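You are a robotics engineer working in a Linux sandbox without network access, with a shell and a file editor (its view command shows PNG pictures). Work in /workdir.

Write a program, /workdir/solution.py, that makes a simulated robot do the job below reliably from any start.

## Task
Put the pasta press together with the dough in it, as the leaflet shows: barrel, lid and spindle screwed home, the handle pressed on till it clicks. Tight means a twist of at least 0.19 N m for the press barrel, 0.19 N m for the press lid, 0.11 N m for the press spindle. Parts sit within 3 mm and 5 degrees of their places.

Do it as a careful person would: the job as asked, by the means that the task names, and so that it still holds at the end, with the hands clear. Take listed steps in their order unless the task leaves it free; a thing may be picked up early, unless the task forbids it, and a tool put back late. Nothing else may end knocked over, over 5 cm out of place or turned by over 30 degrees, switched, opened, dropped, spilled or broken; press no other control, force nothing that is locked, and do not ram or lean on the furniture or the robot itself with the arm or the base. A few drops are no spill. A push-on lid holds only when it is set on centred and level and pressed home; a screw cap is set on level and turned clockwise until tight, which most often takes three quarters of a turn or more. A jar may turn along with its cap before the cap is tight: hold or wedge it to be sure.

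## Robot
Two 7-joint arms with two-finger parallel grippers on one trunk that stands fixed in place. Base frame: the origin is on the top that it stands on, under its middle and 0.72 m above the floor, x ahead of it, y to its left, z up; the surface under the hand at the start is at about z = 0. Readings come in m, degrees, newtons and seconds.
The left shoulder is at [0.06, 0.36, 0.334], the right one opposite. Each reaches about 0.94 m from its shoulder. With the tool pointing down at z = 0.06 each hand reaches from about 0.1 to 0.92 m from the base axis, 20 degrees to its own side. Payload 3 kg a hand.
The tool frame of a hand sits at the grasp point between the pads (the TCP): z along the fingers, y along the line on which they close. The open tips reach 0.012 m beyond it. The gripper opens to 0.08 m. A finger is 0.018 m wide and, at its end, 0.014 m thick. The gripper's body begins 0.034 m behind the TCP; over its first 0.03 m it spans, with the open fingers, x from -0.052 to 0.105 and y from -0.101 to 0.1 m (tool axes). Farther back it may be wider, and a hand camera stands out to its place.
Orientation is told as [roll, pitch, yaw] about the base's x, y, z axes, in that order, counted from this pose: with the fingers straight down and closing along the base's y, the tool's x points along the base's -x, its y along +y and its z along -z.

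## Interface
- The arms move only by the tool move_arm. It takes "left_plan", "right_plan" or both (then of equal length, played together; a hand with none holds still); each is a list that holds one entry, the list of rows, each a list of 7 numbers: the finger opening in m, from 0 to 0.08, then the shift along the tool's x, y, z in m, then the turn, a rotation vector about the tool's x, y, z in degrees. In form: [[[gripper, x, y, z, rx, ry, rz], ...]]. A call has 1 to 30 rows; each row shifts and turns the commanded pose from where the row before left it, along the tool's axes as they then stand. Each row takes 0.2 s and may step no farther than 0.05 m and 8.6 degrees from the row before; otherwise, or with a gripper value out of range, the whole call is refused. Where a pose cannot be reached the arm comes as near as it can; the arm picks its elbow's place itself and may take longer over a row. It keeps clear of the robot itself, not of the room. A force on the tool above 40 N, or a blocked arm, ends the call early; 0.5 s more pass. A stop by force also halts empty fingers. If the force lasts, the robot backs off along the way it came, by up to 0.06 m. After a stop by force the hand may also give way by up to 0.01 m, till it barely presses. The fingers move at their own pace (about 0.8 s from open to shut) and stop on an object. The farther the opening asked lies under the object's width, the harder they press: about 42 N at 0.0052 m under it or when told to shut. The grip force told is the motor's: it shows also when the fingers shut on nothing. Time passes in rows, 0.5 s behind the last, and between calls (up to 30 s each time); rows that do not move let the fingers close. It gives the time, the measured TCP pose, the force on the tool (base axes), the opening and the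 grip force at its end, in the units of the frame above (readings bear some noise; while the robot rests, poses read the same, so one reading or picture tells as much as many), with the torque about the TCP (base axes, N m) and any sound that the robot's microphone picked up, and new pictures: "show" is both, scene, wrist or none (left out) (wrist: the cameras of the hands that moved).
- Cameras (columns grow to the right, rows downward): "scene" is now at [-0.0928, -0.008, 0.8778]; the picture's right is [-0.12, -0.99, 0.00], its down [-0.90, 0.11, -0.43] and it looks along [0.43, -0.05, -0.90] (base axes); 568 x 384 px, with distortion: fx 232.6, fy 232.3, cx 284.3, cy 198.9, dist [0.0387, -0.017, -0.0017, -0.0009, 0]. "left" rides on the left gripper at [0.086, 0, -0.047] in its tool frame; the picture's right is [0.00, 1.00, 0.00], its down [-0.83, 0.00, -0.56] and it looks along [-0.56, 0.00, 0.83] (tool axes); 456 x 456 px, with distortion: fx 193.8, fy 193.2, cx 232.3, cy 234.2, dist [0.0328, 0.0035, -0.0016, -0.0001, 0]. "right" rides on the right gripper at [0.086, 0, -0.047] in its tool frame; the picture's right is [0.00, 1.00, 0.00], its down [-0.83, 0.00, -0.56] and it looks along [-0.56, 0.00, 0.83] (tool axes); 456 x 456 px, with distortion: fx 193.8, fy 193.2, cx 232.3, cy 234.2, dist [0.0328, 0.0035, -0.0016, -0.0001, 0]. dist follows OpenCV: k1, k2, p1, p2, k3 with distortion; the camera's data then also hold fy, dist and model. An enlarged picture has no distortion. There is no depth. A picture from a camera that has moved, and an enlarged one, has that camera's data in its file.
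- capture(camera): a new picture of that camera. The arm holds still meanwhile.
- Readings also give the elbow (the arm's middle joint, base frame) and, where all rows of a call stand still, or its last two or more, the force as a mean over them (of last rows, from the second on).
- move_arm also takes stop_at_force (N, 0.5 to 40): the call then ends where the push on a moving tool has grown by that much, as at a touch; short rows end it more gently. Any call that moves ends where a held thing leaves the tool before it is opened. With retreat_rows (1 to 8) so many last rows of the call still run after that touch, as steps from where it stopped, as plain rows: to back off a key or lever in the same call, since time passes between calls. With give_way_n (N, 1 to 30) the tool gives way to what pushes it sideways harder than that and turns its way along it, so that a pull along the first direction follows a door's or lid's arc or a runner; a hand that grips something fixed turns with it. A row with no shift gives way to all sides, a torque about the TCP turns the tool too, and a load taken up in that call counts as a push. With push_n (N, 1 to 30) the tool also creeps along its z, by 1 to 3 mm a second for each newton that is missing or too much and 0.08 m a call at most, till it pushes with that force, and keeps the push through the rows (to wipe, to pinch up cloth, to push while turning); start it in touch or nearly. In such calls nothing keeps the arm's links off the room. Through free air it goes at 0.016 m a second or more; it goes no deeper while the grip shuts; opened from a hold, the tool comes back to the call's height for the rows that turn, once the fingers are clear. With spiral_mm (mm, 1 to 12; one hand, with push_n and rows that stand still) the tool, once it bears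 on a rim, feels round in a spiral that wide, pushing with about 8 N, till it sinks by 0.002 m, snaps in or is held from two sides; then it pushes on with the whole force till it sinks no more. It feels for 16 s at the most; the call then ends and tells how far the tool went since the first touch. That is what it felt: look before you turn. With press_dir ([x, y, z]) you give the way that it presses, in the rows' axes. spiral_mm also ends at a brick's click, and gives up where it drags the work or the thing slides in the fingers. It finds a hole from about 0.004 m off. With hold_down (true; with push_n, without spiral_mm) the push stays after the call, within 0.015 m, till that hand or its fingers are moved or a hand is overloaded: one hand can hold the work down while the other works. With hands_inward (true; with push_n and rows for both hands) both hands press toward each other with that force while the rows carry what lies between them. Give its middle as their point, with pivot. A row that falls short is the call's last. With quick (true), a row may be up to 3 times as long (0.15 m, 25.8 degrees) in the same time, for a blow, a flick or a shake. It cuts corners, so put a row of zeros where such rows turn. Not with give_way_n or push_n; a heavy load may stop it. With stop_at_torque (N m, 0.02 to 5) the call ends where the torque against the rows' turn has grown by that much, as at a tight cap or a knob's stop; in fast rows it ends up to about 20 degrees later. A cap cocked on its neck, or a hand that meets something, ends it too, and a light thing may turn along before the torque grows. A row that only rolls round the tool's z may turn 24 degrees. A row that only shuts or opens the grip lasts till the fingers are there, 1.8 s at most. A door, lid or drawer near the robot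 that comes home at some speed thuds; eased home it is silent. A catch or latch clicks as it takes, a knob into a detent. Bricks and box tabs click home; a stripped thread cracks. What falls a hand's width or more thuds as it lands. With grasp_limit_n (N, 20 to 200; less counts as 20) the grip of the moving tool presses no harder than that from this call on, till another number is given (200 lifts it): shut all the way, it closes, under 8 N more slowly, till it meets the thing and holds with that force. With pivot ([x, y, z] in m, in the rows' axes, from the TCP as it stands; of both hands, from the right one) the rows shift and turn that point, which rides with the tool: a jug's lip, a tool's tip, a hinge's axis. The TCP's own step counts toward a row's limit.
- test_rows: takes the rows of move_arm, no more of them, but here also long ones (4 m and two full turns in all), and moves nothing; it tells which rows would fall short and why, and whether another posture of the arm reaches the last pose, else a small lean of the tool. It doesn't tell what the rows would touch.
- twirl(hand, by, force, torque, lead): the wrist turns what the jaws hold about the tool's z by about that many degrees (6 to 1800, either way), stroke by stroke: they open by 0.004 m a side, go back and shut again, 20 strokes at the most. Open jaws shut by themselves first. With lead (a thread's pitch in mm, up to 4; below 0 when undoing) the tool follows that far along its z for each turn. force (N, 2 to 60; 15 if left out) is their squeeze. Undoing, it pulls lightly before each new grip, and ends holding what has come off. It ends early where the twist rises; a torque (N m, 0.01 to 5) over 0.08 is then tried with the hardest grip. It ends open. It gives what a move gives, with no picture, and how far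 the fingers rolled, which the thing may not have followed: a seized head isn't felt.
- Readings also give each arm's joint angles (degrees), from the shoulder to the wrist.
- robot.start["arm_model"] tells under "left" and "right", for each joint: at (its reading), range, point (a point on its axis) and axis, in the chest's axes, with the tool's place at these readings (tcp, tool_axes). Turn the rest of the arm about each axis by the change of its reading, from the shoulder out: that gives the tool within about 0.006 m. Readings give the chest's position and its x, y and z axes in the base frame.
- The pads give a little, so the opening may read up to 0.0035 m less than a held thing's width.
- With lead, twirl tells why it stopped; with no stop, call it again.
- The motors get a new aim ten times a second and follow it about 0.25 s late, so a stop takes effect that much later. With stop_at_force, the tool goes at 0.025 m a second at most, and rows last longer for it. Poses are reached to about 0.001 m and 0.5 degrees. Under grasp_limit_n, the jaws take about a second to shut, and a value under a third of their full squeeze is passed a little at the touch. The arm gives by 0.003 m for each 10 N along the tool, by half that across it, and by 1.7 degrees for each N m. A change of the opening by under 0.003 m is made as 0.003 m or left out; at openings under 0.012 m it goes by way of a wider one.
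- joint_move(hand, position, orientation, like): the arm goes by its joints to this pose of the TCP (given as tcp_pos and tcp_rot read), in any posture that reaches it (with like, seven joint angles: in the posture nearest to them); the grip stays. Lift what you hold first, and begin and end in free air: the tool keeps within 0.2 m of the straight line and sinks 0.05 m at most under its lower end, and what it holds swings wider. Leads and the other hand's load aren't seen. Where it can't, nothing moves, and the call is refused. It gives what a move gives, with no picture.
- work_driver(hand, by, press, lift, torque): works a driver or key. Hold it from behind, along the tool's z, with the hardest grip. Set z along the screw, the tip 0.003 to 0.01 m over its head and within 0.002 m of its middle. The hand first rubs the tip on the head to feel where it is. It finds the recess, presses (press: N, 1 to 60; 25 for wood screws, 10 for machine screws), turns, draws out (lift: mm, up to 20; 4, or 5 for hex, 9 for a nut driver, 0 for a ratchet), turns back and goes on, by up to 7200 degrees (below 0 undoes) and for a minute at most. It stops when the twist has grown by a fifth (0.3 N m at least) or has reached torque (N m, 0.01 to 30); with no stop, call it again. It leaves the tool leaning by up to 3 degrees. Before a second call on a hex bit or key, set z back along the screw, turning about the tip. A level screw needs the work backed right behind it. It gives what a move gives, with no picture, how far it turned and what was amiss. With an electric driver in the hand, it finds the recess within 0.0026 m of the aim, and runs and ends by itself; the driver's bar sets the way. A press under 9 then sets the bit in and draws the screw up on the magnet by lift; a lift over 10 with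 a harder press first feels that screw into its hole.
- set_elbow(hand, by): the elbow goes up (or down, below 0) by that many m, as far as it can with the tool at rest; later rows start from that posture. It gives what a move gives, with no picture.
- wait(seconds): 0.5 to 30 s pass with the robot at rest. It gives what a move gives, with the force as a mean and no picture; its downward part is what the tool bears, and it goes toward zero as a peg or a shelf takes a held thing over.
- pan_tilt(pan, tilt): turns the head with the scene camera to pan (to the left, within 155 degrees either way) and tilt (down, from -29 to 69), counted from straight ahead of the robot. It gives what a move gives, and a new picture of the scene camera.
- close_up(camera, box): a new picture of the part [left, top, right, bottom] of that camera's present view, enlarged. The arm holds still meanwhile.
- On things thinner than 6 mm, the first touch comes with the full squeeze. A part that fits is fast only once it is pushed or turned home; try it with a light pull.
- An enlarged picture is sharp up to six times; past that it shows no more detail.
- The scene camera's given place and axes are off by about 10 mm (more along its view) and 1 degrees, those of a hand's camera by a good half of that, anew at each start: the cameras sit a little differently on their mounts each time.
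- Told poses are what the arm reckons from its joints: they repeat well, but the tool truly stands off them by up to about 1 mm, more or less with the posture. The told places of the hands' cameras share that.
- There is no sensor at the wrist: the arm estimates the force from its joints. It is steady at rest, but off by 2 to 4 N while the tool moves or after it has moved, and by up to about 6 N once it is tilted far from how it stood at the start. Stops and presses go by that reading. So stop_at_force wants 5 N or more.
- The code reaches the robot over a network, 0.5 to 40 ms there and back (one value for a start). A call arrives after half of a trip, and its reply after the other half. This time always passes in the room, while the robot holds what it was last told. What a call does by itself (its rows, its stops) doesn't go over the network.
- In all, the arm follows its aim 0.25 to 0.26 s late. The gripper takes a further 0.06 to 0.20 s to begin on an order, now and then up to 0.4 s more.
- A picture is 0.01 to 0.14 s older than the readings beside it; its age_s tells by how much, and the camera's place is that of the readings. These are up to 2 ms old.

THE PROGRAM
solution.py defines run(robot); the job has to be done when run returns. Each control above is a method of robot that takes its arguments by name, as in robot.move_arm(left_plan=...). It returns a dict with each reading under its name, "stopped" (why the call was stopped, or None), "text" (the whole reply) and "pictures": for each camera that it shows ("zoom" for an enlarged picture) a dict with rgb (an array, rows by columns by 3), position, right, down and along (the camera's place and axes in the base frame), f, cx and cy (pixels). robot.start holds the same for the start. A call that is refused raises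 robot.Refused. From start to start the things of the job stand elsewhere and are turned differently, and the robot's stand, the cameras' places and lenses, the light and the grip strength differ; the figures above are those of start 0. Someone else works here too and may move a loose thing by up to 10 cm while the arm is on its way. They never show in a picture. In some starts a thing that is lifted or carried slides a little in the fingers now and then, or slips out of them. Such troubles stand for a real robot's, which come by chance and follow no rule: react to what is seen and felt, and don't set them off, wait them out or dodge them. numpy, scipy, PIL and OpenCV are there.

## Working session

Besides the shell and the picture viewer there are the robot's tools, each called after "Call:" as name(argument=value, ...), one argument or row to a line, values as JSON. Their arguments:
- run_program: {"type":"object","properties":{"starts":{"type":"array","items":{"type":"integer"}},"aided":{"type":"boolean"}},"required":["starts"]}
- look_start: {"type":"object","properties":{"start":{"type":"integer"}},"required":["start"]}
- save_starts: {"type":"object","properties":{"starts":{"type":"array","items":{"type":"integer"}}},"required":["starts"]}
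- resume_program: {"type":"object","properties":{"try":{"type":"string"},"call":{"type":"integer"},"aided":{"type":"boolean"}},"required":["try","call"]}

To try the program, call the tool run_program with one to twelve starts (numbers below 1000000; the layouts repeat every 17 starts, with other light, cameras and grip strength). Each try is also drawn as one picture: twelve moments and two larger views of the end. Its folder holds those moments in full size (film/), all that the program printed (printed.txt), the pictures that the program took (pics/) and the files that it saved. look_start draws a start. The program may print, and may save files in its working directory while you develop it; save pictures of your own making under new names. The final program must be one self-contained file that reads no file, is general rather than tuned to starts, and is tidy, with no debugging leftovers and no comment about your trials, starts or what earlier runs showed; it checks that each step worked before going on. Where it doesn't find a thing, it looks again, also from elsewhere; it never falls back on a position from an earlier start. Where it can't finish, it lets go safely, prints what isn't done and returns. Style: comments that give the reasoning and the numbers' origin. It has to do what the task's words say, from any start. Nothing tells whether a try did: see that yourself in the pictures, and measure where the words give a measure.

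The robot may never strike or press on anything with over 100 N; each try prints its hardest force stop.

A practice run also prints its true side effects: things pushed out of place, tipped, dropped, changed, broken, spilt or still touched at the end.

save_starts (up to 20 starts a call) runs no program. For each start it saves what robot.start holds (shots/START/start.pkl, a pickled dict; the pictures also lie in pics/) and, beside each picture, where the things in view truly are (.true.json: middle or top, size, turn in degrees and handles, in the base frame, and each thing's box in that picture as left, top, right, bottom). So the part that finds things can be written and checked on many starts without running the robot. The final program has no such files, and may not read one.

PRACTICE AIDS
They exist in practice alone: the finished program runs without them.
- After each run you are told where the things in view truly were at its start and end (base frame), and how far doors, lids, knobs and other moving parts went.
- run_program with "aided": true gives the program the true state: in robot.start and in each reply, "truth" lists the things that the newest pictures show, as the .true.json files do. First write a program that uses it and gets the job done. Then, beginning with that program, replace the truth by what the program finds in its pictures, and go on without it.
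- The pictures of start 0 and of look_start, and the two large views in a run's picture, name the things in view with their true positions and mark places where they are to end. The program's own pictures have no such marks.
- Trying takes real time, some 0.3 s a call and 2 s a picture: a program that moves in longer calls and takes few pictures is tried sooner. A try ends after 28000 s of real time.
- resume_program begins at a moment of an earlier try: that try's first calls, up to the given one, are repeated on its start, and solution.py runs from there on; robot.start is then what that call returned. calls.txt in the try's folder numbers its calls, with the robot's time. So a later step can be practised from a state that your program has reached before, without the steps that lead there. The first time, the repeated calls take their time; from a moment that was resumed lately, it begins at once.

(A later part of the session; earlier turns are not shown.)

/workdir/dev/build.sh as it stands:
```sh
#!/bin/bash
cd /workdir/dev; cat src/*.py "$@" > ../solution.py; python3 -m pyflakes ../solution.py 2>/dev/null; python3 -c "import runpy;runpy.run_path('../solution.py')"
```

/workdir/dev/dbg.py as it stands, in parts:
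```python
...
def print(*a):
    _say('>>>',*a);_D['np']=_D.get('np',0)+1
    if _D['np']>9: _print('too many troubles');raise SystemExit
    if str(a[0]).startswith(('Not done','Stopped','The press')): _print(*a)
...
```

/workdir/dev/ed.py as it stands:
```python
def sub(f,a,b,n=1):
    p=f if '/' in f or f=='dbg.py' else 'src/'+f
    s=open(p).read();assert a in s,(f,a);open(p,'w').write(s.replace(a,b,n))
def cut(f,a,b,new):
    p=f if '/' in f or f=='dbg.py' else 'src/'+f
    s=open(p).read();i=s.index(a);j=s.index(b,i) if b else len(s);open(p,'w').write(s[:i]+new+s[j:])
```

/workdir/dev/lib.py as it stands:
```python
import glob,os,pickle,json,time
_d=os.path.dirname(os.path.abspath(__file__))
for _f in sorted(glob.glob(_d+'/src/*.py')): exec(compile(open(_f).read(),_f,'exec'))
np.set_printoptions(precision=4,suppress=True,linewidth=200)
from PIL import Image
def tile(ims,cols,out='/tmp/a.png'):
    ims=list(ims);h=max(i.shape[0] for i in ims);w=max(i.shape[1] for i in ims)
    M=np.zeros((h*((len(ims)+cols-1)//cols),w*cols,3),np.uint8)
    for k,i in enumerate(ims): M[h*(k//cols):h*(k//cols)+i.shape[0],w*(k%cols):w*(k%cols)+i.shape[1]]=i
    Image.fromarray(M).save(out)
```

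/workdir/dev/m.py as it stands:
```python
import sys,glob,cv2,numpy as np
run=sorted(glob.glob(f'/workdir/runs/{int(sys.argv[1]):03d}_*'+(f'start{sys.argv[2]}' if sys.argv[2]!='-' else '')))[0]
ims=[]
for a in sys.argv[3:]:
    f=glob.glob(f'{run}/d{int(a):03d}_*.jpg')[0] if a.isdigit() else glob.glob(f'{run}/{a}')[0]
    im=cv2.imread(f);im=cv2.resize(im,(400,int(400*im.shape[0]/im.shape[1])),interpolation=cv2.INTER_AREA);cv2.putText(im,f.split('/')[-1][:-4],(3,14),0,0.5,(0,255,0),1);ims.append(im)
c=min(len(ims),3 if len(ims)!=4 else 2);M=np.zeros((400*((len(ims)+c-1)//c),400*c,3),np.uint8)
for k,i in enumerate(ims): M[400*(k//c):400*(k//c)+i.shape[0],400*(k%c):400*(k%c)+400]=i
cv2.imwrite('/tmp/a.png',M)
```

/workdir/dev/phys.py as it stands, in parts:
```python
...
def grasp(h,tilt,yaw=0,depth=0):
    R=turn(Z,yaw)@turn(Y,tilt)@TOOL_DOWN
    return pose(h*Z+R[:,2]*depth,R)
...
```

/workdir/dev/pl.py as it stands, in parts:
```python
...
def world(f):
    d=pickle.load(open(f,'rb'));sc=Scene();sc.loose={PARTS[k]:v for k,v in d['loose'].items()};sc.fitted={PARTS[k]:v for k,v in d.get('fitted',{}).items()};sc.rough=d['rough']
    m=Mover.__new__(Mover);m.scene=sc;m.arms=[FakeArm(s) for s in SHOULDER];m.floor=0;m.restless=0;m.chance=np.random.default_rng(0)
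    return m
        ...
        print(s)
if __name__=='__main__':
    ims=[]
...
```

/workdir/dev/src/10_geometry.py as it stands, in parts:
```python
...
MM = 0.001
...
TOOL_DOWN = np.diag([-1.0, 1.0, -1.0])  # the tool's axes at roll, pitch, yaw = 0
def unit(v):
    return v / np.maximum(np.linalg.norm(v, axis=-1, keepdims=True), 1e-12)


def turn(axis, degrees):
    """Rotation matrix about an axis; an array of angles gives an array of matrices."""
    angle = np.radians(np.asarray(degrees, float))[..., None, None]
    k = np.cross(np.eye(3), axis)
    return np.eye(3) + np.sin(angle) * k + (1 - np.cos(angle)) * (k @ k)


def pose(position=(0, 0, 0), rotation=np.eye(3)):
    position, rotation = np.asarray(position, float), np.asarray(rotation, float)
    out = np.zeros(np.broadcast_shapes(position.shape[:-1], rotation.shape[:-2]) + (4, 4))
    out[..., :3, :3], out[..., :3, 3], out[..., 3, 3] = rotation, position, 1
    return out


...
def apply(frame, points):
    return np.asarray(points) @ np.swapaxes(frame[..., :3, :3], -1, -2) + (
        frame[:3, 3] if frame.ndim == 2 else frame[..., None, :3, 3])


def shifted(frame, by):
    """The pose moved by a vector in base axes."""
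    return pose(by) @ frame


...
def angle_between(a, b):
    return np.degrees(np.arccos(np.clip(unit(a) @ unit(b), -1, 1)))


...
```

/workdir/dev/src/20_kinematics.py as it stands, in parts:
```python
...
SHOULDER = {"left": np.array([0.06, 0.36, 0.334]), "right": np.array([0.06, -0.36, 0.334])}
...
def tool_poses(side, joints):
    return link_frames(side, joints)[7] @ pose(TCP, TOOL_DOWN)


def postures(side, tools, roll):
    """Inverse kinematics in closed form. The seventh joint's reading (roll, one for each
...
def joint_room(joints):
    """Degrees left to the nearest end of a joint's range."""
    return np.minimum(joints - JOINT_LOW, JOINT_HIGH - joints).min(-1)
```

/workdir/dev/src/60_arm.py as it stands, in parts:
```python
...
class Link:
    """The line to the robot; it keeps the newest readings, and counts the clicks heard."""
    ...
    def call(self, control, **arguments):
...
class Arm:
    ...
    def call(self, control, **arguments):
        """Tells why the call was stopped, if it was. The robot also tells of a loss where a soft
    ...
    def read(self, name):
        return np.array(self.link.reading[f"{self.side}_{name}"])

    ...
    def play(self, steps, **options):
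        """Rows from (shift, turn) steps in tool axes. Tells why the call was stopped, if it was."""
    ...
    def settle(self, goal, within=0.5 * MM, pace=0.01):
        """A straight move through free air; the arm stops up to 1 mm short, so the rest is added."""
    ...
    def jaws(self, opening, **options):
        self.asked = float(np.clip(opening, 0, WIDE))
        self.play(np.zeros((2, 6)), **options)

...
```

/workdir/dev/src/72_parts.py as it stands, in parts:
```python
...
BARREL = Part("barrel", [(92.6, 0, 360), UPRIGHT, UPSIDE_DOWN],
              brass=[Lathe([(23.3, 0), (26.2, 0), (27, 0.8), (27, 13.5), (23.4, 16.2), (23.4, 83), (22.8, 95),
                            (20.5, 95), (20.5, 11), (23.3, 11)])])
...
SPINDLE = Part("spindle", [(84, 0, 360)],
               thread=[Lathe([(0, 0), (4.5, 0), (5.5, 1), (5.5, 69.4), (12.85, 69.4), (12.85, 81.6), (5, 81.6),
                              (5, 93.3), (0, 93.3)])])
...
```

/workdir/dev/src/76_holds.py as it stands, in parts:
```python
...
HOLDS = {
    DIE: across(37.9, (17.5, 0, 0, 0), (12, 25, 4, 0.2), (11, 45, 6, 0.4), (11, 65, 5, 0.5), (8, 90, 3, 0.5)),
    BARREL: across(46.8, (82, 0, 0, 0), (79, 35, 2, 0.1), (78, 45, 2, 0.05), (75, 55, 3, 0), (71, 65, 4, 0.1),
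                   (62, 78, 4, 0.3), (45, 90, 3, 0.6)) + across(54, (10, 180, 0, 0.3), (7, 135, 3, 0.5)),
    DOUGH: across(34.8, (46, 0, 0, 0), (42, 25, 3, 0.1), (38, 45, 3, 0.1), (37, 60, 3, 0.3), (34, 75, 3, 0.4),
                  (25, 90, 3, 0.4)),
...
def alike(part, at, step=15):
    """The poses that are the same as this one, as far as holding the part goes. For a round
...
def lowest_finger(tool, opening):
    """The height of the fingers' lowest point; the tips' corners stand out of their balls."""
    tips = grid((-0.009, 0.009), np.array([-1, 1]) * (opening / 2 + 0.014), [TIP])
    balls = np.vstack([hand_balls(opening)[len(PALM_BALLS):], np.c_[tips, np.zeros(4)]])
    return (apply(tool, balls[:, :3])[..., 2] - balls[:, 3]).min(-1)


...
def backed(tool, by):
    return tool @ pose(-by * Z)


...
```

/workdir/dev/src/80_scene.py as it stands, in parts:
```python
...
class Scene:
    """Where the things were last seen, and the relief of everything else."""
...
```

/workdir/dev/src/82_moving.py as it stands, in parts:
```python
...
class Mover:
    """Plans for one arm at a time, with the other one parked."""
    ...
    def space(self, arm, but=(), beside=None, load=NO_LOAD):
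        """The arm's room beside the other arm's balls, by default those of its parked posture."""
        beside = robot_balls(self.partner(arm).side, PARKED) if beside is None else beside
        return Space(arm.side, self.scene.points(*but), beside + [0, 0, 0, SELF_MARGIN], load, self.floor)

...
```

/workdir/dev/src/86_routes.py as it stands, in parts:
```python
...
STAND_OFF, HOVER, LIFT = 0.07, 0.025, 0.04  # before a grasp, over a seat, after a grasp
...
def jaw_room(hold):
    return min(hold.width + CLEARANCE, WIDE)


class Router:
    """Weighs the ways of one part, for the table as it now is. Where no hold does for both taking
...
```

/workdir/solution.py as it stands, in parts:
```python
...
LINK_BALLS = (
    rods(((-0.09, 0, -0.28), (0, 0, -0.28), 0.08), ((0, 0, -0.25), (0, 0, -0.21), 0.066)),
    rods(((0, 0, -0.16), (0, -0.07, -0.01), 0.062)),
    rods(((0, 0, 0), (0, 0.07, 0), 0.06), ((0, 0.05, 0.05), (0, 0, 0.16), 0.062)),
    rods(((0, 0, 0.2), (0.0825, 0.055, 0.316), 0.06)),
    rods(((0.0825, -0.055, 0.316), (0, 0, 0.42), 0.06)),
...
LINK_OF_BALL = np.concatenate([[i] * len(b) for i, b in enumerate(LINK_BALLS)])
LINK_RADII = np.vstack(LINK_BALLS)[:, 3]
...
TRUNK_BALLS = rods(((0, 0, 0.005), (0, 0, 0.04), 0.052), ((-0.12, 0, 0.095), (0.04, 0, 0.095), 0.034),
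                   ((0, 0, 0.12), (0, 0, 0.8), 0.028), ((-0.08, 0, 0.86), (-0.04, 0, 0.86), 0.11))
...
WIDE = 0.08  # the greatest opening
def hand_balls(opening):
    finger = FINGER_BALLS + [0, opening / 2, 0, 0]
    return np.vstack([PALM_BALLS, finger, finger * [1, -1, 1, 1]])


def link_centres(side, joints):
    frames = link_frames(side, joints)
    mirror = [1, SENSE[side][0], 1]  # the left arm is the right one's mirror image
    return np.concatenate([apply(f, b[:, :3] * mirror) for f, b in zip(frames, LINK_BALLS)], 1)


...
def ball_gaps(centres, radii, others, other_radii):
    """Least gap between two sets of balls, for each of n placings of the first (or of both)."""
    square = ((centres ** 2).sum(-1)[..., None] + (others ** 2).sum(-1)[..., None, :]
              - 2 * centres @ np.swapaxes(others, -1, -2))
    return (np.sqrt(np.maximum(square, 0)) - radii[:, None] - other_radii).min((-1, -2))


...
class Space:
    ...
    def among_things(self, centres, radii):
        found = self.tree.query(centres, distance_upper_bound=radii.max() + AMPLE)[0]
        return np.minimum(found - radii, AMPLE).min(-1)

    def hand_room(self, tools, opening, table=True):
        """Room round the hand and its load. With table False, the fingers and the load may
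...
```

View /tmp/a.png

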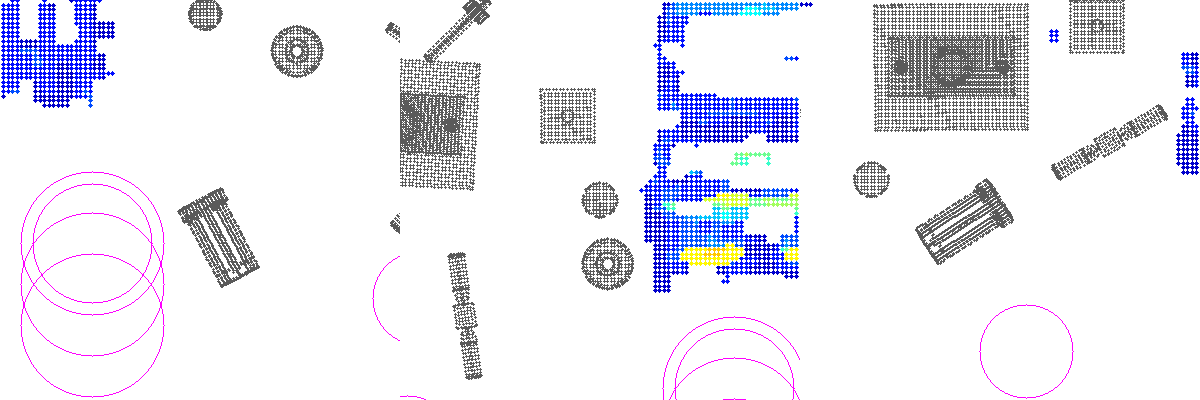

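```bash
cd /workdir/dev; cat >> pl.py <<'EOF'
def parts_room(sp,joints):
    centres=link_centres(sp.side,joints)
    moving, inner, outer = LINK_OF_BALL >= 3, np.isin(LINK_OF_BALL, (1, 2)), LINK_OF_BALL >= 5
    hand = hand_balls(WIDE)[::2]
    ends = np.concatenate([centres[:, outer], apply(tool_poses(sp.side, joints), hand[:, :3])], 1)
    links, radii = centres[:, moving], LINK_RADII[moving]
    forearm = np.flatnonzero(LINK_OF_BALL == 5)[:-3];nt=len(TRUNK_BALLS);nb=nt+2*len(LINK_BALLS[0])
    g=lambda b:ball_gaps(links, radii, b[:, :3], b[:, 3])
    return np.array([sp.among_things(links, radii),(links[..., 2] - radii).min(-1),g(sp.robot[:nt]),g(sp.robot[nt:nb]),g(sp.robot[nb:]),
      ball_gaps(ends, np.r_[LINK_RADII[outer], hand[:, 3]], centres[:, inner], LINK_RADII[inner]),ball_gaps(ends[:, outer.sum():], hand[:, 3], centres[:, forearm], LINK_RADII[forearm])]).T
def limits(m,part,holds=None,top=8):
    R=Router(m,part);at=m.scene.loose[part];out=[]
    for h in holds or HOLDS[part]:
        T=np.array(alike(part,at))@h.grasp;T=T[(T[:,2,2]<-.15)&(lowest_finger(T,jaw_room(h))>-.0025)]
        for t in T:
            st=np.array([backed(t,STAND_OFF),backed(t,STAND_OFF/3),t,shifted(t,LIFT*Z)])
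            for a in m.arms:
                sp=R.spaces[a];hr=sp.hand_room(st,jaw_room(h),False).min()
                if hr<-.004: continue
                rolls=np.arange(-203,114,3.);J=postures(a.side,np.tile(st,(len(rolls),1,1)),np.repeat(rolls,4)).reshape(len(rolls),4,4,7).swapaxes(1,2).reshape(-1,4,7)
                J=J[(joint_room(J).min(1)>2)&(np.ptp(J,axis=1).max(1)<50)]
                if not len(J): continue
                P=parts_room(sp,J.reshape(-1,7)).reshape(len(J),4,-1).min(1);i=P.min(1).argmax()
                out.append((min(P[i].min()-.008,hr),f"{a.side} tilt {angle_between(h.grasp[:3,2],-Z)*np.sign(h.grasp[2,0]):.0f} h{h.grasp[2,3]*1000:.0f} roll {np.degrees(np.arcsin(t[2,1])):.0f} hand {hr*1000:.0f} things/table/post/bases/other/self/fore {(P[i]*1000).round().astype(int)} q {J[i,2].round().astype(int)}"))
    for o in sorted(out,key=lambda o:-o[0])[:top]: print(o[1])
EOF
python3 - <<'EOF'
s=open('/workdir/dev/pl.py').read();i=s.index("if __name__");j=s.index("def parts_room");open('/workdir/dev/pl.py','w').write(s[:i]+s[j:]+s[i:j])
EOF
cat > q.py <<'EOF'
from pl import *
for f,p in (('033_start12/scene_fail',BARREL),('033_start4/scene',BARREL),('033_start7/scene_fail',SPINDLE)):
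    m=world(f'/workdir/runs/{f}.pkl');print(f,m.scene.loose[p][:3,3]);limits(m,p,top=6)
EOF
timeout 550 ./py q.py; ./lg 33 4 'REFUSED|FIRST|>>>' 12 | cut -c1-120;  grep -c . ../runs/033_start4/calls.txt
```

```text
033_start12/scene_fail [0.1081 0.2415 0.0274]
right tilt 65 h73 roll 15 hand -1 things/table/post/bases/other/self/fore [ 40  95   7 100  92 147 139] q [ -5 -92 112 124 109  42  22]
right tilt -65 h73 roll -15 hand -1 things/table/post/bases/other/self/fore [ 40  95   7 100  92 147 152] q [  -5  -92  112  124  109   42 -158]
033_start4/scene [0.1669 0.0291 0.0277]
left tilt 135 h5 roll 15 hand 7 things/table/post/bases/other/self/fore [ 40  78  44 166  80 143 118] q [ 72  28   1 133   0  63  22]
right tilt 135 h5 roll 15 hand 7 things/table/post/bases/other/self/fore [ 40  78  83 166 273  94 114] q [  1  45  55 142 159  13 -68]
left tilt 78 h63 roll -15 hand 4 things/table/post/bases/other/self/fore [ 40 105  95  72 353  17 115] q [ -21   44   55  162 -137   21  106]
right tilt 78 h63 roll -15 hand 4 things/table/post/bases/other/self/fore [ 40 105  26 126  13 151 122] q [  39   35   38  129  -29   49 -203]
left tilt -78 h63 roll 15 hand 4 things/table/post/bases/other/self/fore [ 40 105  95  72 353  17 122] q [ -21   44   55  162 -137   21  -74]
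right tilt -78 h63 roll 15 hand 4 things/table/post/bases/other/self/fore [ 40 105  16 126  13 149 108] q [-119  -29 -162  130  -12   44  -35]
033_start7/scene_fail [0.4939 0.0244 0.0055]
[88] FIRST die merit -1.39 right hold p[ 0. 0. 17.5] tilt 0.0 w38 q [ 77. 23. -0. 128. 0. 29. 61.] seat None 
[130] FIRST barrel merit -2.42 right hold p[-1.4 0. 79.4] tilt -45.0 w47 q [148. 58. -55. 109. 12. 74. -32.] seat None 
[148] REFUSED joint_move joint_move was refused: it found no way there; nothing moved
[149] REFUSED joint_move joint_move was refused: it found no way there; nothing moved
[151] REFUSED joint_move joint_move was refused: it found no way there; nothing moved
[151] >>> barrel: the right arm finds no way
[153] FIRST barrel merit -2.39 right hold p[-1.4 0. 79.4] tilt -45.0 w47 q [148. 58. -55. 109. 12. 74. -32.] seat None 
[157] REFUSED joint_move joint_move was refused: it found no way there; nothing moved
[157] REFUSED joint_move joint_move was refused: it found no way there; nothing moved
[157] >>> barrel: the right arm finds no way
[160] FIRST barrel merit -2.45 right hold p[-1.4 0. 79.4] tilt -45.0 w47 q [148. 58. -55. 109. 12. 74. -32.] seat None 
[164] REFUSED joint_move joint_move was refused: it found no way there; nothing moved
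139
```

```bash
cd /workdir/dev; cat > q.py <<'EOF'
from pl import *
m=world('/workdir/runs/033_start4/scene.pkl');sp=m.space(m.arms[1])
print((parts_room(sp,np.array([[148,58,-55,109,12,74,-32.]]))*1000).round(), sp.hand_room(tool_poses('right',np.array([[148,58,-55,109,12,74,-32.]])),.06))
m=world('/workdir/runs/033_start12/scene_fail.pkl');at=m.scene.loose[BARREL];out=[]
ax=at[:3,2]
for a in m.arms:
  sp=m.space(a,(BARREL,))
  for h in (7,25,45,65,85):
    for tilt in range(-150,151,15):
      for roll in np.add.outer((0,180),(0,10,-10,20,-20,30,-30)).ravel():
        x=unit(np.cross(turn(ax,roll)@np.cross(Z,ax),ax));F=pose(at[:3,3],np.array([x,np.cross(ax,x),ax]).T)
        t=F@pose(h*MM*Z,turn(Y,tilt)@TOOL_DOWN)@pose(-.005*Z)
        if t[2,2]>-.15 or lowest_finger(t,.06)<0: continue
        st=np.array([t,backed(t,.05)]);hr=sp.hand_room(st,.06,False).min()
        if hr<-.012: continue
        rolls=np.arange(-205,117,3.);J=postures(a.side,np.tile(st,(len(rolls),1,1)),np.repeat(rolls,2)).reshape(len(rolls),2,4,7).swapaxes(1,2).reshape(-1,2,7)
        J=J[(joint_room(J).min(1)>1)&(np.ptp(J,axis=1).max(1)<50)]
        if not len(J): continue
        P=parts_room(sp,J.reshape(-1,7)).reshape(len(J),2,-1).min(1);i=P.min(1).argmax()
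        out.append((min(P[i].min()-.008,hr),a.side,f"tilt {tilt} h{h} roll {np.degrees(np.arcsin(t[2,1])):.0f} hand {hr*1000:.0f} {(P[i]*1000).round().astype(int)} q {J[i,0].round().astype(int)}"))
for s in SHOULDER:
  for o in sorted([o for o in out if o[1]==s],key=lambda o:-o[0])[:7]: print(s,o[2])
EOF
timeout 550 ./py q.py; python3 m.py 33 12 film/$(ls ../runs/033_start12/film | tail -1); python3 -c "
import cv2,glob,json
f=sorted(glob.glob('/workdir/runs/033_start12/film/*'))[-1];im=cv2.imread(f);print(im.shape);cv2.imwrite('/tmp/a.png',im)"
```

```text
[[ 40. 111.  57.  52.  30. 181.  99.]] [0.0357]
left tilt -90 h85 roll -20 hand 12 [ 40 106  17  92 210  50 115] q [  86   28   -2  152 -163  -21   95]
left tilt 90 h85 roll 20 hand 12 [ 40 106  17  92 210  47 114] q [  86   28   -2  152 -163  -21  -85]
left tilt 60 h85 roll 10 hand 5 [ 40  92  46 100 312  69  85] q [-133   77  -63  167   80   82   92]
left tilt -60 h85 roll -10 hand 5 [ 40  92  46 100 312  69  98] q [-133   77  -63  167   80   82  -88]
left tilt -90 h65 roll -20 hand 4 [ 40 107  36  83 220  35 118] q [  85   27   -6  154 -161  -20   89]
left tilt 90 h65 roll 20 hand 4 [ 40 107  36  83 220  32 117] q [  85   27   -6  154 -161  -20  -91]
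left tilt 105 h85 roll 20 hand 4 [ 40 104  27  75 251  27 103] q [ 30  36  52 158 144 -17 -34]
right tilt -90 h85 roll -20 hand 4 [ 40 106   8  92  84 151 104] q [  17   78   67  125 -106   47  -61]
right tilt -75 h65 roll -20 hand 1 [ 40 101   7  98  90 154 132] q [ 153   57  -51  122  107   21 -184]
right tilt 75 h65 roll 20 hand 1 [ 40 101   7  98  90 154 130] q [-27 -57 129 122 107  21  -4]
right tilt -45 h85 roll -10 hand -1 [ 40  69  41 103  95 188 122] q [ -22  -83  112   98 -135  -28   68]
right tilt 60 h85 roll 10 hand -3 [ 40  92  43  98  44 188 126] q [ 141   60  -48   98 -158  -22 -109]
right tilt -60 h85 roll -10 hand -3 [ 40  92  43  98  44 188 127] q [ 141   60  -48   98 -158  -22   71]
right tilt -90 h65 roll -20 hand -4 [ 40 107  22  83  75 154 104] q [  16   78   67  123 -104   47  -64]
(400, 640, 3)
```

View /tmp/a.png

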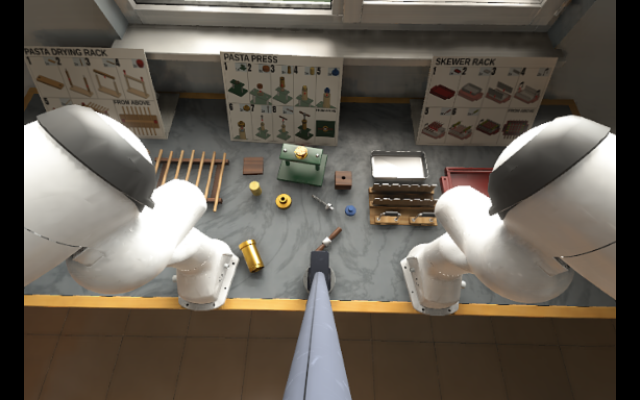

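```bash
cd /workdir/dev; timeout 400 ./py pl.py 33:7:scene_fail:spindle 33:7:scene:dough 33:1:scene_fail:spindle 33:3:scene_fail:spindle | cut -c1-112 | awk '{print}' | sed 's/serves//; s/right hand.*//' | head -48; ./lg 33 1 'spindle' 200 | grep -v vantage | head -12; ./lg 33 3 '>>>' 12 | tail -3
```

```text
33:7:scene_fail:spindle [0.4939 0.0244 0.0055] 0.11
[-3.  0. 79.] -40  False | left hand -8 low 2.2 take -inf fit -inf | 
[ 3.  0. 79.] 40  False | left hand -17 low 2.2 take -inf fit -inf | 
[-4.  0. 78.] -52  False | left hand -11 low 2.4 take -inf fit -inf | 
[ 4.  0. 78.] 52  False | left hand -11 low 2.4 take -inf fit -inf | 
[-4.  0. 77.] -65  False | left hand -16 low 3.0 take -inf fit -inf | 
[ 4.  0. 77.] 65  False | left hand -16 low 3.0 take -inf fit -inf | 
[-4.  0. 76.] -78  False | left hand -11 low 4.6 take -inf fit -inf | 
[ 4.  0. 76.] 78  False | left hand -11 low 4.6 take -inf fit -inf | 
[-6.  0. 35.] -90  False | left hand -10 low 1.8 take -inf fit -inf | 
[ 6.  0. 35.] 90  False | left hand -10 low 1.8 take -inf fit -inf | 
[-7.  0. 20.] -125  False | left hand -17 low -0.8 take -inf fit -inf | 
[ 7.  0. 20.] 125  False | left hand -9 low -0.8 take -inf fit -inf | 
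33:7:scene:dough [0.4855 0.0858 0.0175] 0.0
[-1.  0. 45.] -25  True | left hand -16 low 5.6 take -inf fit -0.2 | 
[ 1.  0. 45.] 25  True | left hand -49 low 5.6 take -inf fit -0.3 | 
[-2.  0. 40.] -45  True | left hand -2 low 4.8 take -inf fit -0.2 | 
[ 2.  0. 40.] 45  True | left hand -18 low 4.8 take -inf fit -0.2 | 
[-3.  0. 38.] -60  True | left hand 8 low 5.2 take -inf fit -0.3 | 
[ 3.  0. 38.] 60  True | left hand -4 low 5.2 take -inf fit -0.2 | 
[-3.  0. 35.] -75  True | left hand 19 low 6.5 take -inf fit -0.3 | 
[ 3.  0. 35.] 75  True | left hand 12 low 6.5 take -inf fit -0.3 | 
[-3.  0. 25.] -90  False | left hand -1 low 8.5 take -inf fit -inf | 
[ 3.  0. 25.] 90  False | left hand -1 low 8.5 take -inf fit -inf | 
33:1:scene_fail:spindle [ 0.5318 -0.6517  0.0055] 0.1
[-3.  0. 79.] -40  False | left hand -15 low 2.1 take -inf fit -inf | 
[ 3.  0. 79.] 40  False | left hand -19 low 2.1 take -inf fit -inf | 
[-4.  0. 78.] -52  False | left hand -10 low 2.3 take -inf fit -inf | 
[ 4.  0. 78.] 52  False | left hand -10 low 2.3 take -inf fit -inf | 
[-4.  0. 77.] -65  False | left hand -9 low 2.9 take -inf fit -inf | 
[ 4.  0. 77.] 65  False | left hand -9 low 2.9 take -inf fit -inf | 
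[-4.  0. 76.] -78  False | left hand -10 low 4.5 take -inf fit -inf | 
[ 4.  0. 76.] 78  False | left hand -10 low 4.5 take -inf fit -inf | 
[-6.  0. 35.] -90  False | left hand -9 low 1.8 take -inf fit -inf | 
[ 6.  0. 35.] 90  False | left hand -9 low 1.8 take -inf fit -inf | 
[-7.  0. 20.] -125  False | left hand -19 low -0.8 take -inf fit -inf | 
[ 7.  0. 20.] 125  False | left hand -19 low -0.8 take -inf fit -inf | 
33:3:scene_fail:spindle [ 0.4187 -0.0248  0.0056] 0.1
[-3.  0. 79.] -40  False | left hand -18 low 2.1 take -inf fit -inf | 
[ 3.  0. 79.] 40  False | left hand -20 low 2.1 take -inf fit -inf | 
[-4.  0. 78.] -52  False | left hand -9 low 2.2 take -inf fit -inf | 
[ 4.  0. 78.] 52  False | left hand -20 low 2.2 take -inf fit -inf | 
[-4.  0. 77.] -65  False | left hand 6 low 2.9 take -inf fit -inf | 
[ 4.  0. 77.] 65  False | left hand -20 low 2.9 take -inf fit -inf | 
[-4.  0. 76.] -78  False | left hand -1 low 4.5 take -inf fit -inf | 
[ 4.  0. 76.] 78  False | left hand -1 low 4.5 take -inf fit -inf | 
[-6.  0. 35.] -90  False | left hand -12 low 1.8 take -inf fit -inf | 
[ 6.  0. 35.] 90  False | left hand 4 low 1.8 take -inf fit -inf | 
[93] spindle [ 0.1813 -0.176 0.0104] tilt 84 err [-1.7 -2. -0.6] true 84/-83
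[591] d069_in_press_spindle w 0.02 at [0.4126 0.0193 0.2123] tilt 0.7 yaw 5 err [229.2 193.8 247.9] true 84/-83
[591] NEG RESULT spindle False
[591] FIRST spindle merit -3.85 right hold p[ 3.9 0. 76.3] tilt 78.0 w26 q [ 84. 2. -2. 165. 154. -13. -80.] seat None 
[606] d070_locate_spindle w 0.26 at [ 0.2287 -0.172 0.0054] tilt 84.0 yaw -177 err [-0.7 -0.1 -0.8] true 84/-83
[606] >>> spindle: the spindle is not where it was
[651] spindle [ 0.1798 -0.1745 0.0104] tilt 84 err [-3.2 -0.5 -0.6] true 84/-83
[651] FIRST spindle merit -4.25 right hold p[ 3.9 0. 76.3] tilt 78.0 w26 q [ 75. 3. 8. 164. 152. -14. -74.] seat None 
[668] d071_locate_spindle w 0.25 at [ 0.2306 -0.1723 0.0039] tilt 84.5 yaw -177 err [ 1.2 -0.7 -2.6] true 84/-83
[668] >>> spindle: the spindle is not where it was
[743] spindle [ 0.1786 -0.1744 0.0104] tilt 84 err [-4.4 -0.4 -0.6] true 84/-83
[743] FIRST spindle merit -4.41 right hold p[ 3.9 0. 76.3] tilt 78.0 w26 q [ 75. 3. 8. 164. 153. -14. -74.] seat None 
[778] >>> spindle: no hand can take it
[790] >>> spindle: no hand can take it
[799] >>> Not done: spindle, handle
```

View /tmp/a.png

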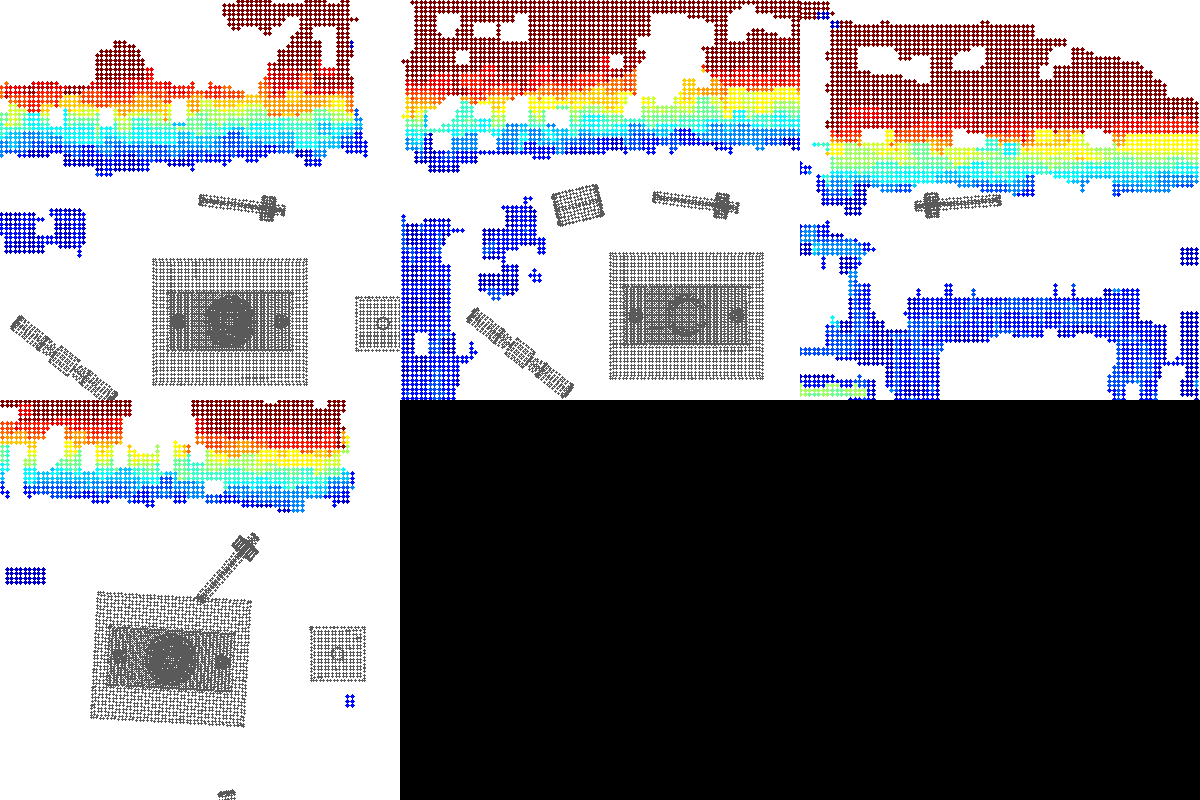

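```bash
cd /workdir/dev; W=175 ./lg 33 9 'aim_ring|in_press_(barrel|piston)|>>>|twirl|lowered|hand_piston|aim_barrel|spiral' 60 | sed 's/ at \[[^]]*\]//; s/{[^}]*}//' | head -44
```

```text
[121] d005_aim_ring w 0.72 tilt 0.1 yaw 82 err [ 0.7 0.1 -0.1] true 0/-97
[124] d007_aim_ring w 0.73 tilt 0.1 yaw 82 err [1. 0. 0.5] true 0/-97
[128] d009_aim_ring w 0.68 tilt 0.1 yaw 83 err [1.1 0.3 0.1] true 0/-97
[130] lowered [-0.1 0.2 0.6] F [ 1.7 1.6 -1. ]
[134] d011_in_press_barrel w 0.03 tilt 0.5 yaw 82 err [ 168.6 -180.3 121.5] true 93/-3
[169] d016_aim_ring w 0.21 tilt 0.1 yaw 82 err [-0.1 -0. -0.7] true 0/-97
[169] >>> barrel: the brass ring is not where it was
[247] d018_aim_ring w 0.21 tilt 0.3 yaw 83 err [ 0.2 -0.3 -0. ] true 0/-97
[247] >>> barrel: the brass ring is not where it was
[310] d020_aim_ring w 0.22 tilt 0.2 yaw 84 err [ 0.3 -0.5 -0.3] true 0/-97
[310] >>> barrel: the brass ring is not where it was
[396] lowered [ 0.4 -0.2 0.5] F [ 0.1 -0.2 -1.6]
[422] d028_aim_ring w 0.65 tilt 1.4 yaw 83 err [-1.7 0.2 -0.3] true 0/-97
[442] move_arm  z 0.1789 F [4.1, 0.8, -0.4] Tz 0.23 w 0.0464 grip 30.3 the r
[442] lowered [ 1.6 -0. 0.7] F [3.4 0. 2.7]
[450] d031_in_press_barrel w 0.68 tilt 0.2 yaw 83 err [ 1.3 -1. -0.1] true 0/15
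[450] >>> barrel: the barrel does not sit straight
[452] d032_in_press_barrel w 0.66 tilt 0.1 yaw 83 err [ 1.4 -1.4 0.2] true 0/15
[530] d037_aim_ring w 0.56 tilt 1.4 yaw 83 err [-0.4 1. 0.1] true 0/-97
[546] move_arm  z 0.1899 F [2.7, -1.0, -1.9] Tz 0.25 w 0.046 grip 30.1 th
[547] lowered [0.1 0.2 0.7] F [ 2.1 -0.3 -2.2]
[553] d040_in_press_barrel w 0.55 tilt 0.9 yaw 83 err [-0.2 -0.2 -2.4] true 0/65
[626] twirl  z 0.1842 F [0.4, -0.9, 0.2] Tz 0.22 w 0.071 grip 0.0 fingers rolled: 1060.0 | strokes: 7
[640] twirl  z 0.1848 F [1.4, 0.2, 0.5] Tz 0.21 w 0.0706 grip 0.1 fingers rolled: 1.0 | strokes: 2 | stopped: the twist
[661] twirl  z 0.185 F [0.6, 1.3, 1.0] Tz 0.1 w 0.0698 grip 0.1 fingers rolled: 1.0 | strokes: 2 | stopped: the twist at 
[706] d046_aim_barrel w 0.60 tilt 1.4 yaw 85 err [ 0.1 0.3 -0.2] true 0/68
[715] d049_aim_barrel w 0.67 tilt 1.4 yaw 87 err [-0.1 0.4 -0.6] true 0/68
[718] d051_aim_barrel w 0.66 tilt 1.4 yaw 88 err [-0.3 0.3 -0.7] true 0/68
[720] d053_aim_barrel w 0.63 tilt 1.4 yaw 88 err [-0.2 0.5 -0.7] true 0/68
[723] lowered [ 0.1 0.1 -0.4] F [2.5 0.6 0.2]
[736] d055_in_press_piston w -0.01 tilt 1.3 yaw 83 err [ 73. -171.7 167.8] true 0/179
[761] d058_hand_piston w 0.81 tilt 0.6 yaw 90 err [ 0.8 -0.1 0.1] true 0/179 hold p[-0.2 -0. 26.2] tilt 0.4 w16 open 0.0148 grip 30.9
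[765] d059_hand_piston w 0.81 tilt 1.7 yaw 68 err [ 0.5 -1.1 0.3] true 2/157 hold p[-0.2 -0.1 26.1] tilt 0.3 w16 open 0.0148 grip 30.9
[765] d060_aim_barrel w 0.52 tilt 1.4 yaw 80 err [ 0.2 -0.6 -0.3] true 0/68
[769] d061_hand_piston w 0.81 tilt 1.4 yaw 68 err [ 0.8 -0.5 -0.3] true 2/157 hold p[-0.2 -0.1 26.1] tilt 0.4 w16 open 0.0148 grip 30.9
[769] d062_aim_barrel w 0.49 tilt 1.4 yaw 76 err [ 0.1 -0.7 -0.3] true 0/68
[770] d063_hand_piston w 0.81 tilt 1.3 yaw 68 err [ 0.8 -0.2 0.3] true 2/157 hold p[-0.2 -0.1 26.1] tilt 0.4 w16 open 0.0148 grip 30.5
[770] d064_aim_barrel w 0.46 tilt 1.4 yaw 77 err [ 0.4 -0.1 -0.7] true 0/68
[773] d065_hand_piston w 0.81 tilt 2.0 yaw 68 err [ 0.6 -0.5 -0. ] true 2/157 hold p[-0.1 -0.1 26.1] tilt 0.4 w16 open 0.0148 grip 31.2
[773] d066_aim_barrel w 0.47 tilt 1.4 yaw 79 err [ 1. 0. -1.] true 0/68
[781] move_arm  z 0.2078 F [0.5, 0.1, 1.9] Tz 0.32 w 0.0148 grip 31.3 t
[782] lowered [ 1.8 -1.7 -0.3] F [ 0. -0.2 1.6]
[784] d067_in_press_piston w 0.64 tilt 0.1 yaw 83 err [ 0.6 -1.2 0.9] true 0/157
[784] >>> piston: it does not sit in its place
```

```bash
cd /workdir/dev; python3 m.py 33 9 16 28; cp /tmp/a.png /tmp/b.png; python3 m.py 33 1 70; python3 -c "
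import cv2,numpy as np
cv2.imwrite('/tmp/a.png',np.hstack([cv2.imread('/tmp/b.png'),cv2.imread('/tmp/a.png')]))"; W=165 ./lg 33 6 '>>>|FIRST|NEXT|_hand_(dough|barrel|spindle)|move_arm|locate_dough|aim_holder|lowered' 200 | sed 's/ at \[[^]]*\]//; s/ q \[[^]]*\]//; s/{[^}]*}//' | awk -F'[][]' '($2>=255 && $2<=267) || ($2>=470 && $2<=532)' | head -22
```

```text
[262] d025_hand_barrel w 0.42 tilt 118.0 yaw -58 err [ 0.9 -0.6 1.4] true 119/-65 hold p[-2.7 0.3 3.2] tilt -135.9 w54 open 0.0532 grip 32
[266] >>> barrel: the barrel has slid in the fingers
[474] move_arm  z 0.0204 F [2.0, -2.3, -0.9] Tz 0.06 w 0.0314 grip 1.9  the held thing left the tool
[478] move_arm  z 0.0204 F [1.8, -2.3, -0.7] Tz 0.05 w 0.0255 grip 15.0  the held thing left the tool
[484] d038_hand_dough w 0.81 tilt 90.3 yaw -49 err [-0.1 -0.8 -0.3] true 90/-151 hold p[-3. 0. 38.9] tilt -60.6 w35 open 0.0314 grip 3.3
[484] NEXT dough merit -0.39 right hold p[-3. 0. 38.9] tilt -60.6 w35 seat 0.195 [ 0.4061 -0.5046] 
[486] >>> dough: the dough has slipped out of the fingers
[499] FIRST dough merit -2.87 right hold p[-2.9 0. 34.8] tilt -75.0 w35 seat None 
[510] d039_locate_dough w 0.73 tilt 89.9 yaw 80 err [ 0.6 0.3 -0. ] true 90/152
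[512] d040_locate_dough w 0.77 tilt 90.3 yaw -122 err [ 0.3 -0. -1. ] true 90/152
[519] move_arm  z 0.0182 F [-0.7, 0.1, -1.0] Tz -0.13 w 0.0308 grip 2.0  the held thing left the tool
[526] move_arm  z 0.0179 F [-0.4, 0.3, -1.3] Tz -0.13 w 0.0249 grip 15.2  the held thing left the tool
[530] >>> dough: the fingers missed the dough
[532] FIRST dough merit -inf
[532] >>> dough: no hand can take it
```

View /tmp/a.png

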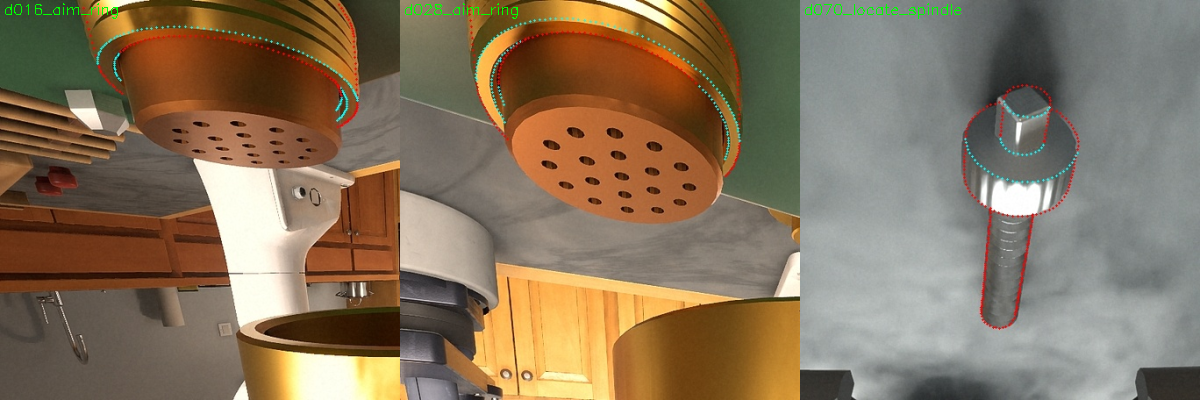

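```bash
cd /workdir/dev; cat > x3.py <<'EOF'


def run(robot):
    link=Link(robot);sc=Scene();m=Mover(link,sc);m.floor=0
    T={t['name']:t for t in robot.start['truth']};d=T['pasta dough'];c=np.array(d['centre'])
    k=int(robot.start['pictures']['scene']['f']*1000)%4
    arm=m.arms[int(c[1]<0)]
    if d['tilt']>45: tool=pose(c*[1,1,0]+[0,0,.02],turn(Z,40)@TOOL_DOWN)
    else: tool=pose(c*[1,1,0]+[0,0,.046],TOOL_DOWN)
    out=[]
    def note(tag):
        r=link.reading;out.append(f"{tag} {arm.opening*1000:.1f}/{arm.squeeze:.1f}{'!' if r['stopped'] else ''}")
    def j(w,rows=2):
        arm.asked=w/1000;t=link.reading['t'];arm.play(np.zeros((rows,6)));note(f"[{w} {link.reading['t']-t:.1f}s]")
    def z(n=3): arm.play(np.zeros((n,6)));note('z')
    def w(s=1): link.call('wait',seconds=s);note('w')
    arm.jaws(.051);arm.settle(shifted(tool,.25*Z));arm.settle(shifted(tool,.1*Z));arm.settle(tool)
    j(38.8);j(31.8);z()
    for rep in range(4):
        out.append('\n  ')
        if k==0: j(38.8);j(31.3);z()
        if k==1: j(38.8);w();j(31.3);z()
        if k==2: j(50.8);z();j(38.8);j(31.3);z()
        if k==3: j(42,1);j(31.3,1);w()
    _print(k,d['tilt'],*out)
EOF
python3 - <<'EOF'
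import json,glob
print(open('/workdir/runs/033_start6/log.txt').read().count('dough'))
EOF
./lg 33 6 'locate_dough|] +dough' 3; ./build.sh dbg.py x3.py
```

```text
44
[106] dough [ 0.4057 -0.3796 0.0175] tilt 90 err [-0.3 -1.6 0.5] true 90/-150
[464] d036_locate_dough w 0.87 at [ 0.4191 -0.4002 0.0172] tilt 89.9 yaw 84 err [ 0.6 -0.6 0.2] true 90/-150
[467] d037_locate_dough w 0.88 at [ 0.4188 -0.4002 0.0172] tilt 89.8 yaw 105 err [ 0.2 -0.6 0.3] true 90/-150
```

```bash
cd /workdir/dev; python3 - <<'EOF'
from ed import *
sub('./x3.py',"turn(Z,40)","turn(Z,d['yaw']+90)")
sub('./x3.py',"for rep in range(4):\n        out.append('\\n  ')","for rep in range(8):\n        k=(k+1)%4;out.append(f'\\n{k}')")
sub('./x3.py',"_print(k,d['tilt'],*out)","open('out.txt','w').write(' '.join(out))")
EOF
./build.sh dbg.py x3.py
```

```text
(no output)
```

Call:
run_program(
  starts=[6,17006,0],
  aided=true,
)

```text
start 6: the program ran to its end; ended at 64 s after 46 calls; force stops 0; side effects: pp dough is still touched; picture: runs/034_start6/film.png
truly, at the start (base frame, m): pasta press stand middle [0.407, -0.504, 0.055], turned 7.0 degrees; bronze pasta die middle [0.196, -0.362, 0.008], turned -153.0 degrees; pasta dough middle [0.406, -0.378, 0.017], turned -150.0 degrees; press piston middle [0.267, -0.59, 0.013], turned -103.0 degrees; press barrel middle [0.192, -0.278, 0.026], turned 176.0 degrees; press lid middle [0.281, -0.669, 0.017], turned 103.0 degrees; press spindle middle [0.169, -0.625, 0.01], turned -110.0 degrees; press handle middle [0.188, -0.486, 0.01], turned 170.0 degrees; rack handle middle [0.209, -0.78, 0.045], turned 0.0 degrees; rack handle middle [0.209, -0.9, 0.045], turned 0.0 degrees; notched rail middle [0.267, -0.84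, 0.036], turned -90.0 degrees; drying rod middle [0.355, -0.061, 0.017], turned -90.0 degrees; drying rod middle [0.351, -0.021, 0.017], turned -90.0 degrees; drying rod middle [0.346, 0.019, 0.017], turned -90.0 degrees; drying rod middle [0.348, -0.101, 0.017], turned -90.0 degrees; drying rod middle [0.353, 0.059, 0.017], turned -90.0 degrees
truly, at the end (base frame, m): pasta press stand middle [0.407, -0.504, 0.055], turned 7.0 degrees; pasta dough middle [0.407, -0.377, 0.017], turned -150.0 degrees; press barrel middle [0.192, -0.278, 0.026], turned 176.0 degrees; press lid middle [0.281, -0.669, 0.017], turned 103.0 degrees; dough board middle [0.364, -0.307, 0.005], turned -60.0 degrees; drying rod middle [0.345, -0.181, 0.017], turned -90.0 degrees; drying rod middle [0.35, -0.141, 0.017], turned -90.0 degrees; spindle holder middle [0.36, -0.63, 0.018], turned -90.0 degrees; drying rod middle [0.348, -0.101, 0.017], turned -90.0 degrees; pasta press leaflet middle [0.635, -0.548, 0.118], turned -90.0 degrees; drying rod middle [0.355, -0.061, 0.017], turned -90.0 degrees; rod rest middle [0.35, -0.062, 0.01], turned -90.0 degrees; drying rod middle [0.351, -0.021, 0.017], turned -90.0 degrees; drying rod middle [0.346, 0.019, 0.017], turned -90.0 degrees; drying rod middle [0.353, 0.059, 0.017], turned -90.0 degrees

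start 17006: the program ran to its end; ended at 66 s after 47 calls; force stops 0; side effects: pp dough is still touched; picture: runs/034_start17006/film.png
truly, at the start (base frame, m): pasta press stand middle [0.407, -0.504, 0.055], turned 7.0 degrees; bronze pasta die middle [0.196, -0.362, 0.008], turned -153.0 degrees; pasta dough middle [0.406, -0.378, 0.017], turned -150.0 degrees; press piston middle [0.267, -0.59, 0.013], turned -103.0 degrees; press barrel middle [0.192, -0.278, 0.026], turned 176.0 degrees; press lid middle [0.281, -0.669, 0.017], turned 103.0 degrees; press spindle middle [0.169, -0.625, 0.01], turned -110.0 degrees; press handle middle [0.188, -0.486, 0.01], turned 170.0 degrees; rack handle middle [0.209, -0.78, 0.045], turned 0.0 degrees; rack handle middle [0.209, -0.9, 0.045], turned 0.0 degrees; notched rail middle [0.267, -0.84, 0.036], turned -90.0 degrees; drying rod middle [0.351, -0.021, 0.017], turned -90.0 degrees; drying rod middle [0.355, -0.061, 0.017], turned -90.0 degrees; drying rod middle [0.346, 0.019, 0.017], turned -90.0 degrees; drying rod middle [0.353, 0.059, 0.017], turned -90.0 degrees; drying rod middle [0.348, -0.101, 0.017], turned -90.0 degrees
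truly, at the end (base frame, m): pasta press stand middle [0.407, -0.504, 0.055], turned 7.0 degrees; pasta dough middle [0.407, -0.378, 0.017], turned -150.0 degrees; press barrel middle [0.192, -0.278, 0.026], turned 176.0 degrees; press lid middle [0.281, -0.669, 0.017], turned 103.0 degrees; dough board middle [0.364, -0.307, 0.005], turned -60.0 degrees; drying rod middle [0.345, -0.181, 0.017], turned -90.0 degrees; drying rod middle [0.35, -0.141, 0.017], turned -90.0 degrees; spindle holder middle [0.36, -0.63, 0.018], turned -90.0 degrees; drying rod middle [0.348, -0.101, 0.017], turned -90.0 degrees; pasta press leaflet middle [0.635, -0.548, 0.118], turned -90.0 degrees; drying rod middle [0.355, -0.061, 0.017], turned -90.0 degrees; rod rest middle [0.35, -0.062, 0.01], turned -90.0 degrees; drying rod middle [0.351, -0.021, 0.017], turned -90.0 degrees; drying rod middle [0.346, 0.019, 0.017], turned -90.0 degrees; drying rod middle [0.353, 0.059, 0.017], turned -90.0 degrees

start 0: the program ran to its end; ended at 50 s after 43 calls; force stops 0; side effects: pp dough is still touched; picture: runs/034_start0/film.png
truly, at the start (base frame, m): pasta press stand middle [0.389, -0.037, 0.055], turned -11.0 degrees; bronze pasta die middle [0.307, 0.162, 0.008], turned 10.0 degrees; pasta dough middle [0.444, 0.216, 0.025], turned -94.0 degrees; press piston middle [0.247, 0.04, 0.013], turned 76.0 degrees; press barrel middle [0.184, 0.125, 0.026], turned 20.0 degrees; press lid middle [0.218, -0.228, 0.017], turned 100.0 degrees; press spindle middle [0.505, -0.192, 0.011], turned 117.0 degrees; press handle middle [0.179, -0.098, 0.01], turned 156.0 degrees; pasta press leaflet middle [0.643, 0.084, 0.118], turned -92.0 degrees; dough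 board middle [0.42, 0.16, 0.005], turned -86.0 degrees; drying rod middle [0.345, 0.269, 0.017], turned -90.0 degrees; drying rod middle [0.35, 0.309, 0.017], turned -90.0 degrees; spindle holder middle [0.36, -0.18, 0.018], turned -90.0 degrees; drying rod middle [0.348, 0.349, 0.017], turned -90.0 degrees; drying rod middle [0.355, 0.389, 0.017], turned -90.0 degrees; rod rest middle [0.35, 0.388, 0.01], turned -90.0 degrees
truly, at the end (base frame, m): pasta press stand middle [0.389, -0.037, 0.055], turned -11.0 degrees; bronze pasta die middle [0.307, 0.162, 0.008], turned 10.0 degrees; pasta dough middle [0.444, 0.216, 0.025], turned -95.0 degrees; press piston middle [0.247, 0.04, 0.013], turned 76.0 degrees; press barrel middle [0.184, 0.125, 0.026], turned 20.0 degrees; press lid middle [0.218, -0.228, 0.017], turned 100.0 degrees; press spindle middle [0.505, -0.192, 0.011], turned 117.0 degrees; press handle middle [0.179, -0.098, 0.01], turned 156.0 degrees; dough board middle [0.42, 0.159, 0.005], turned -87.0 degrees; drying rod middle [0.345, 0.269, 0.017], turned -90.0 degrees; drying rod middle [0.35, 0.309, 0.017], turned -90.0 degrees; drying rod middle [0.348, 0.349, 0.017], turned -90.0 degrees; drying rod middle [0.355, 0.389, 0.017], turned -90.0 degrees; rod rest middle [0.35, 0.388, 0.01], turned -90.0 degrees; pasta press leaflet middle [0.643, 0.084, 0.118], turned -92.0 degrees; drying rod middle [0.351, 0.429, 0.017], turned -90.0 degrees
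```

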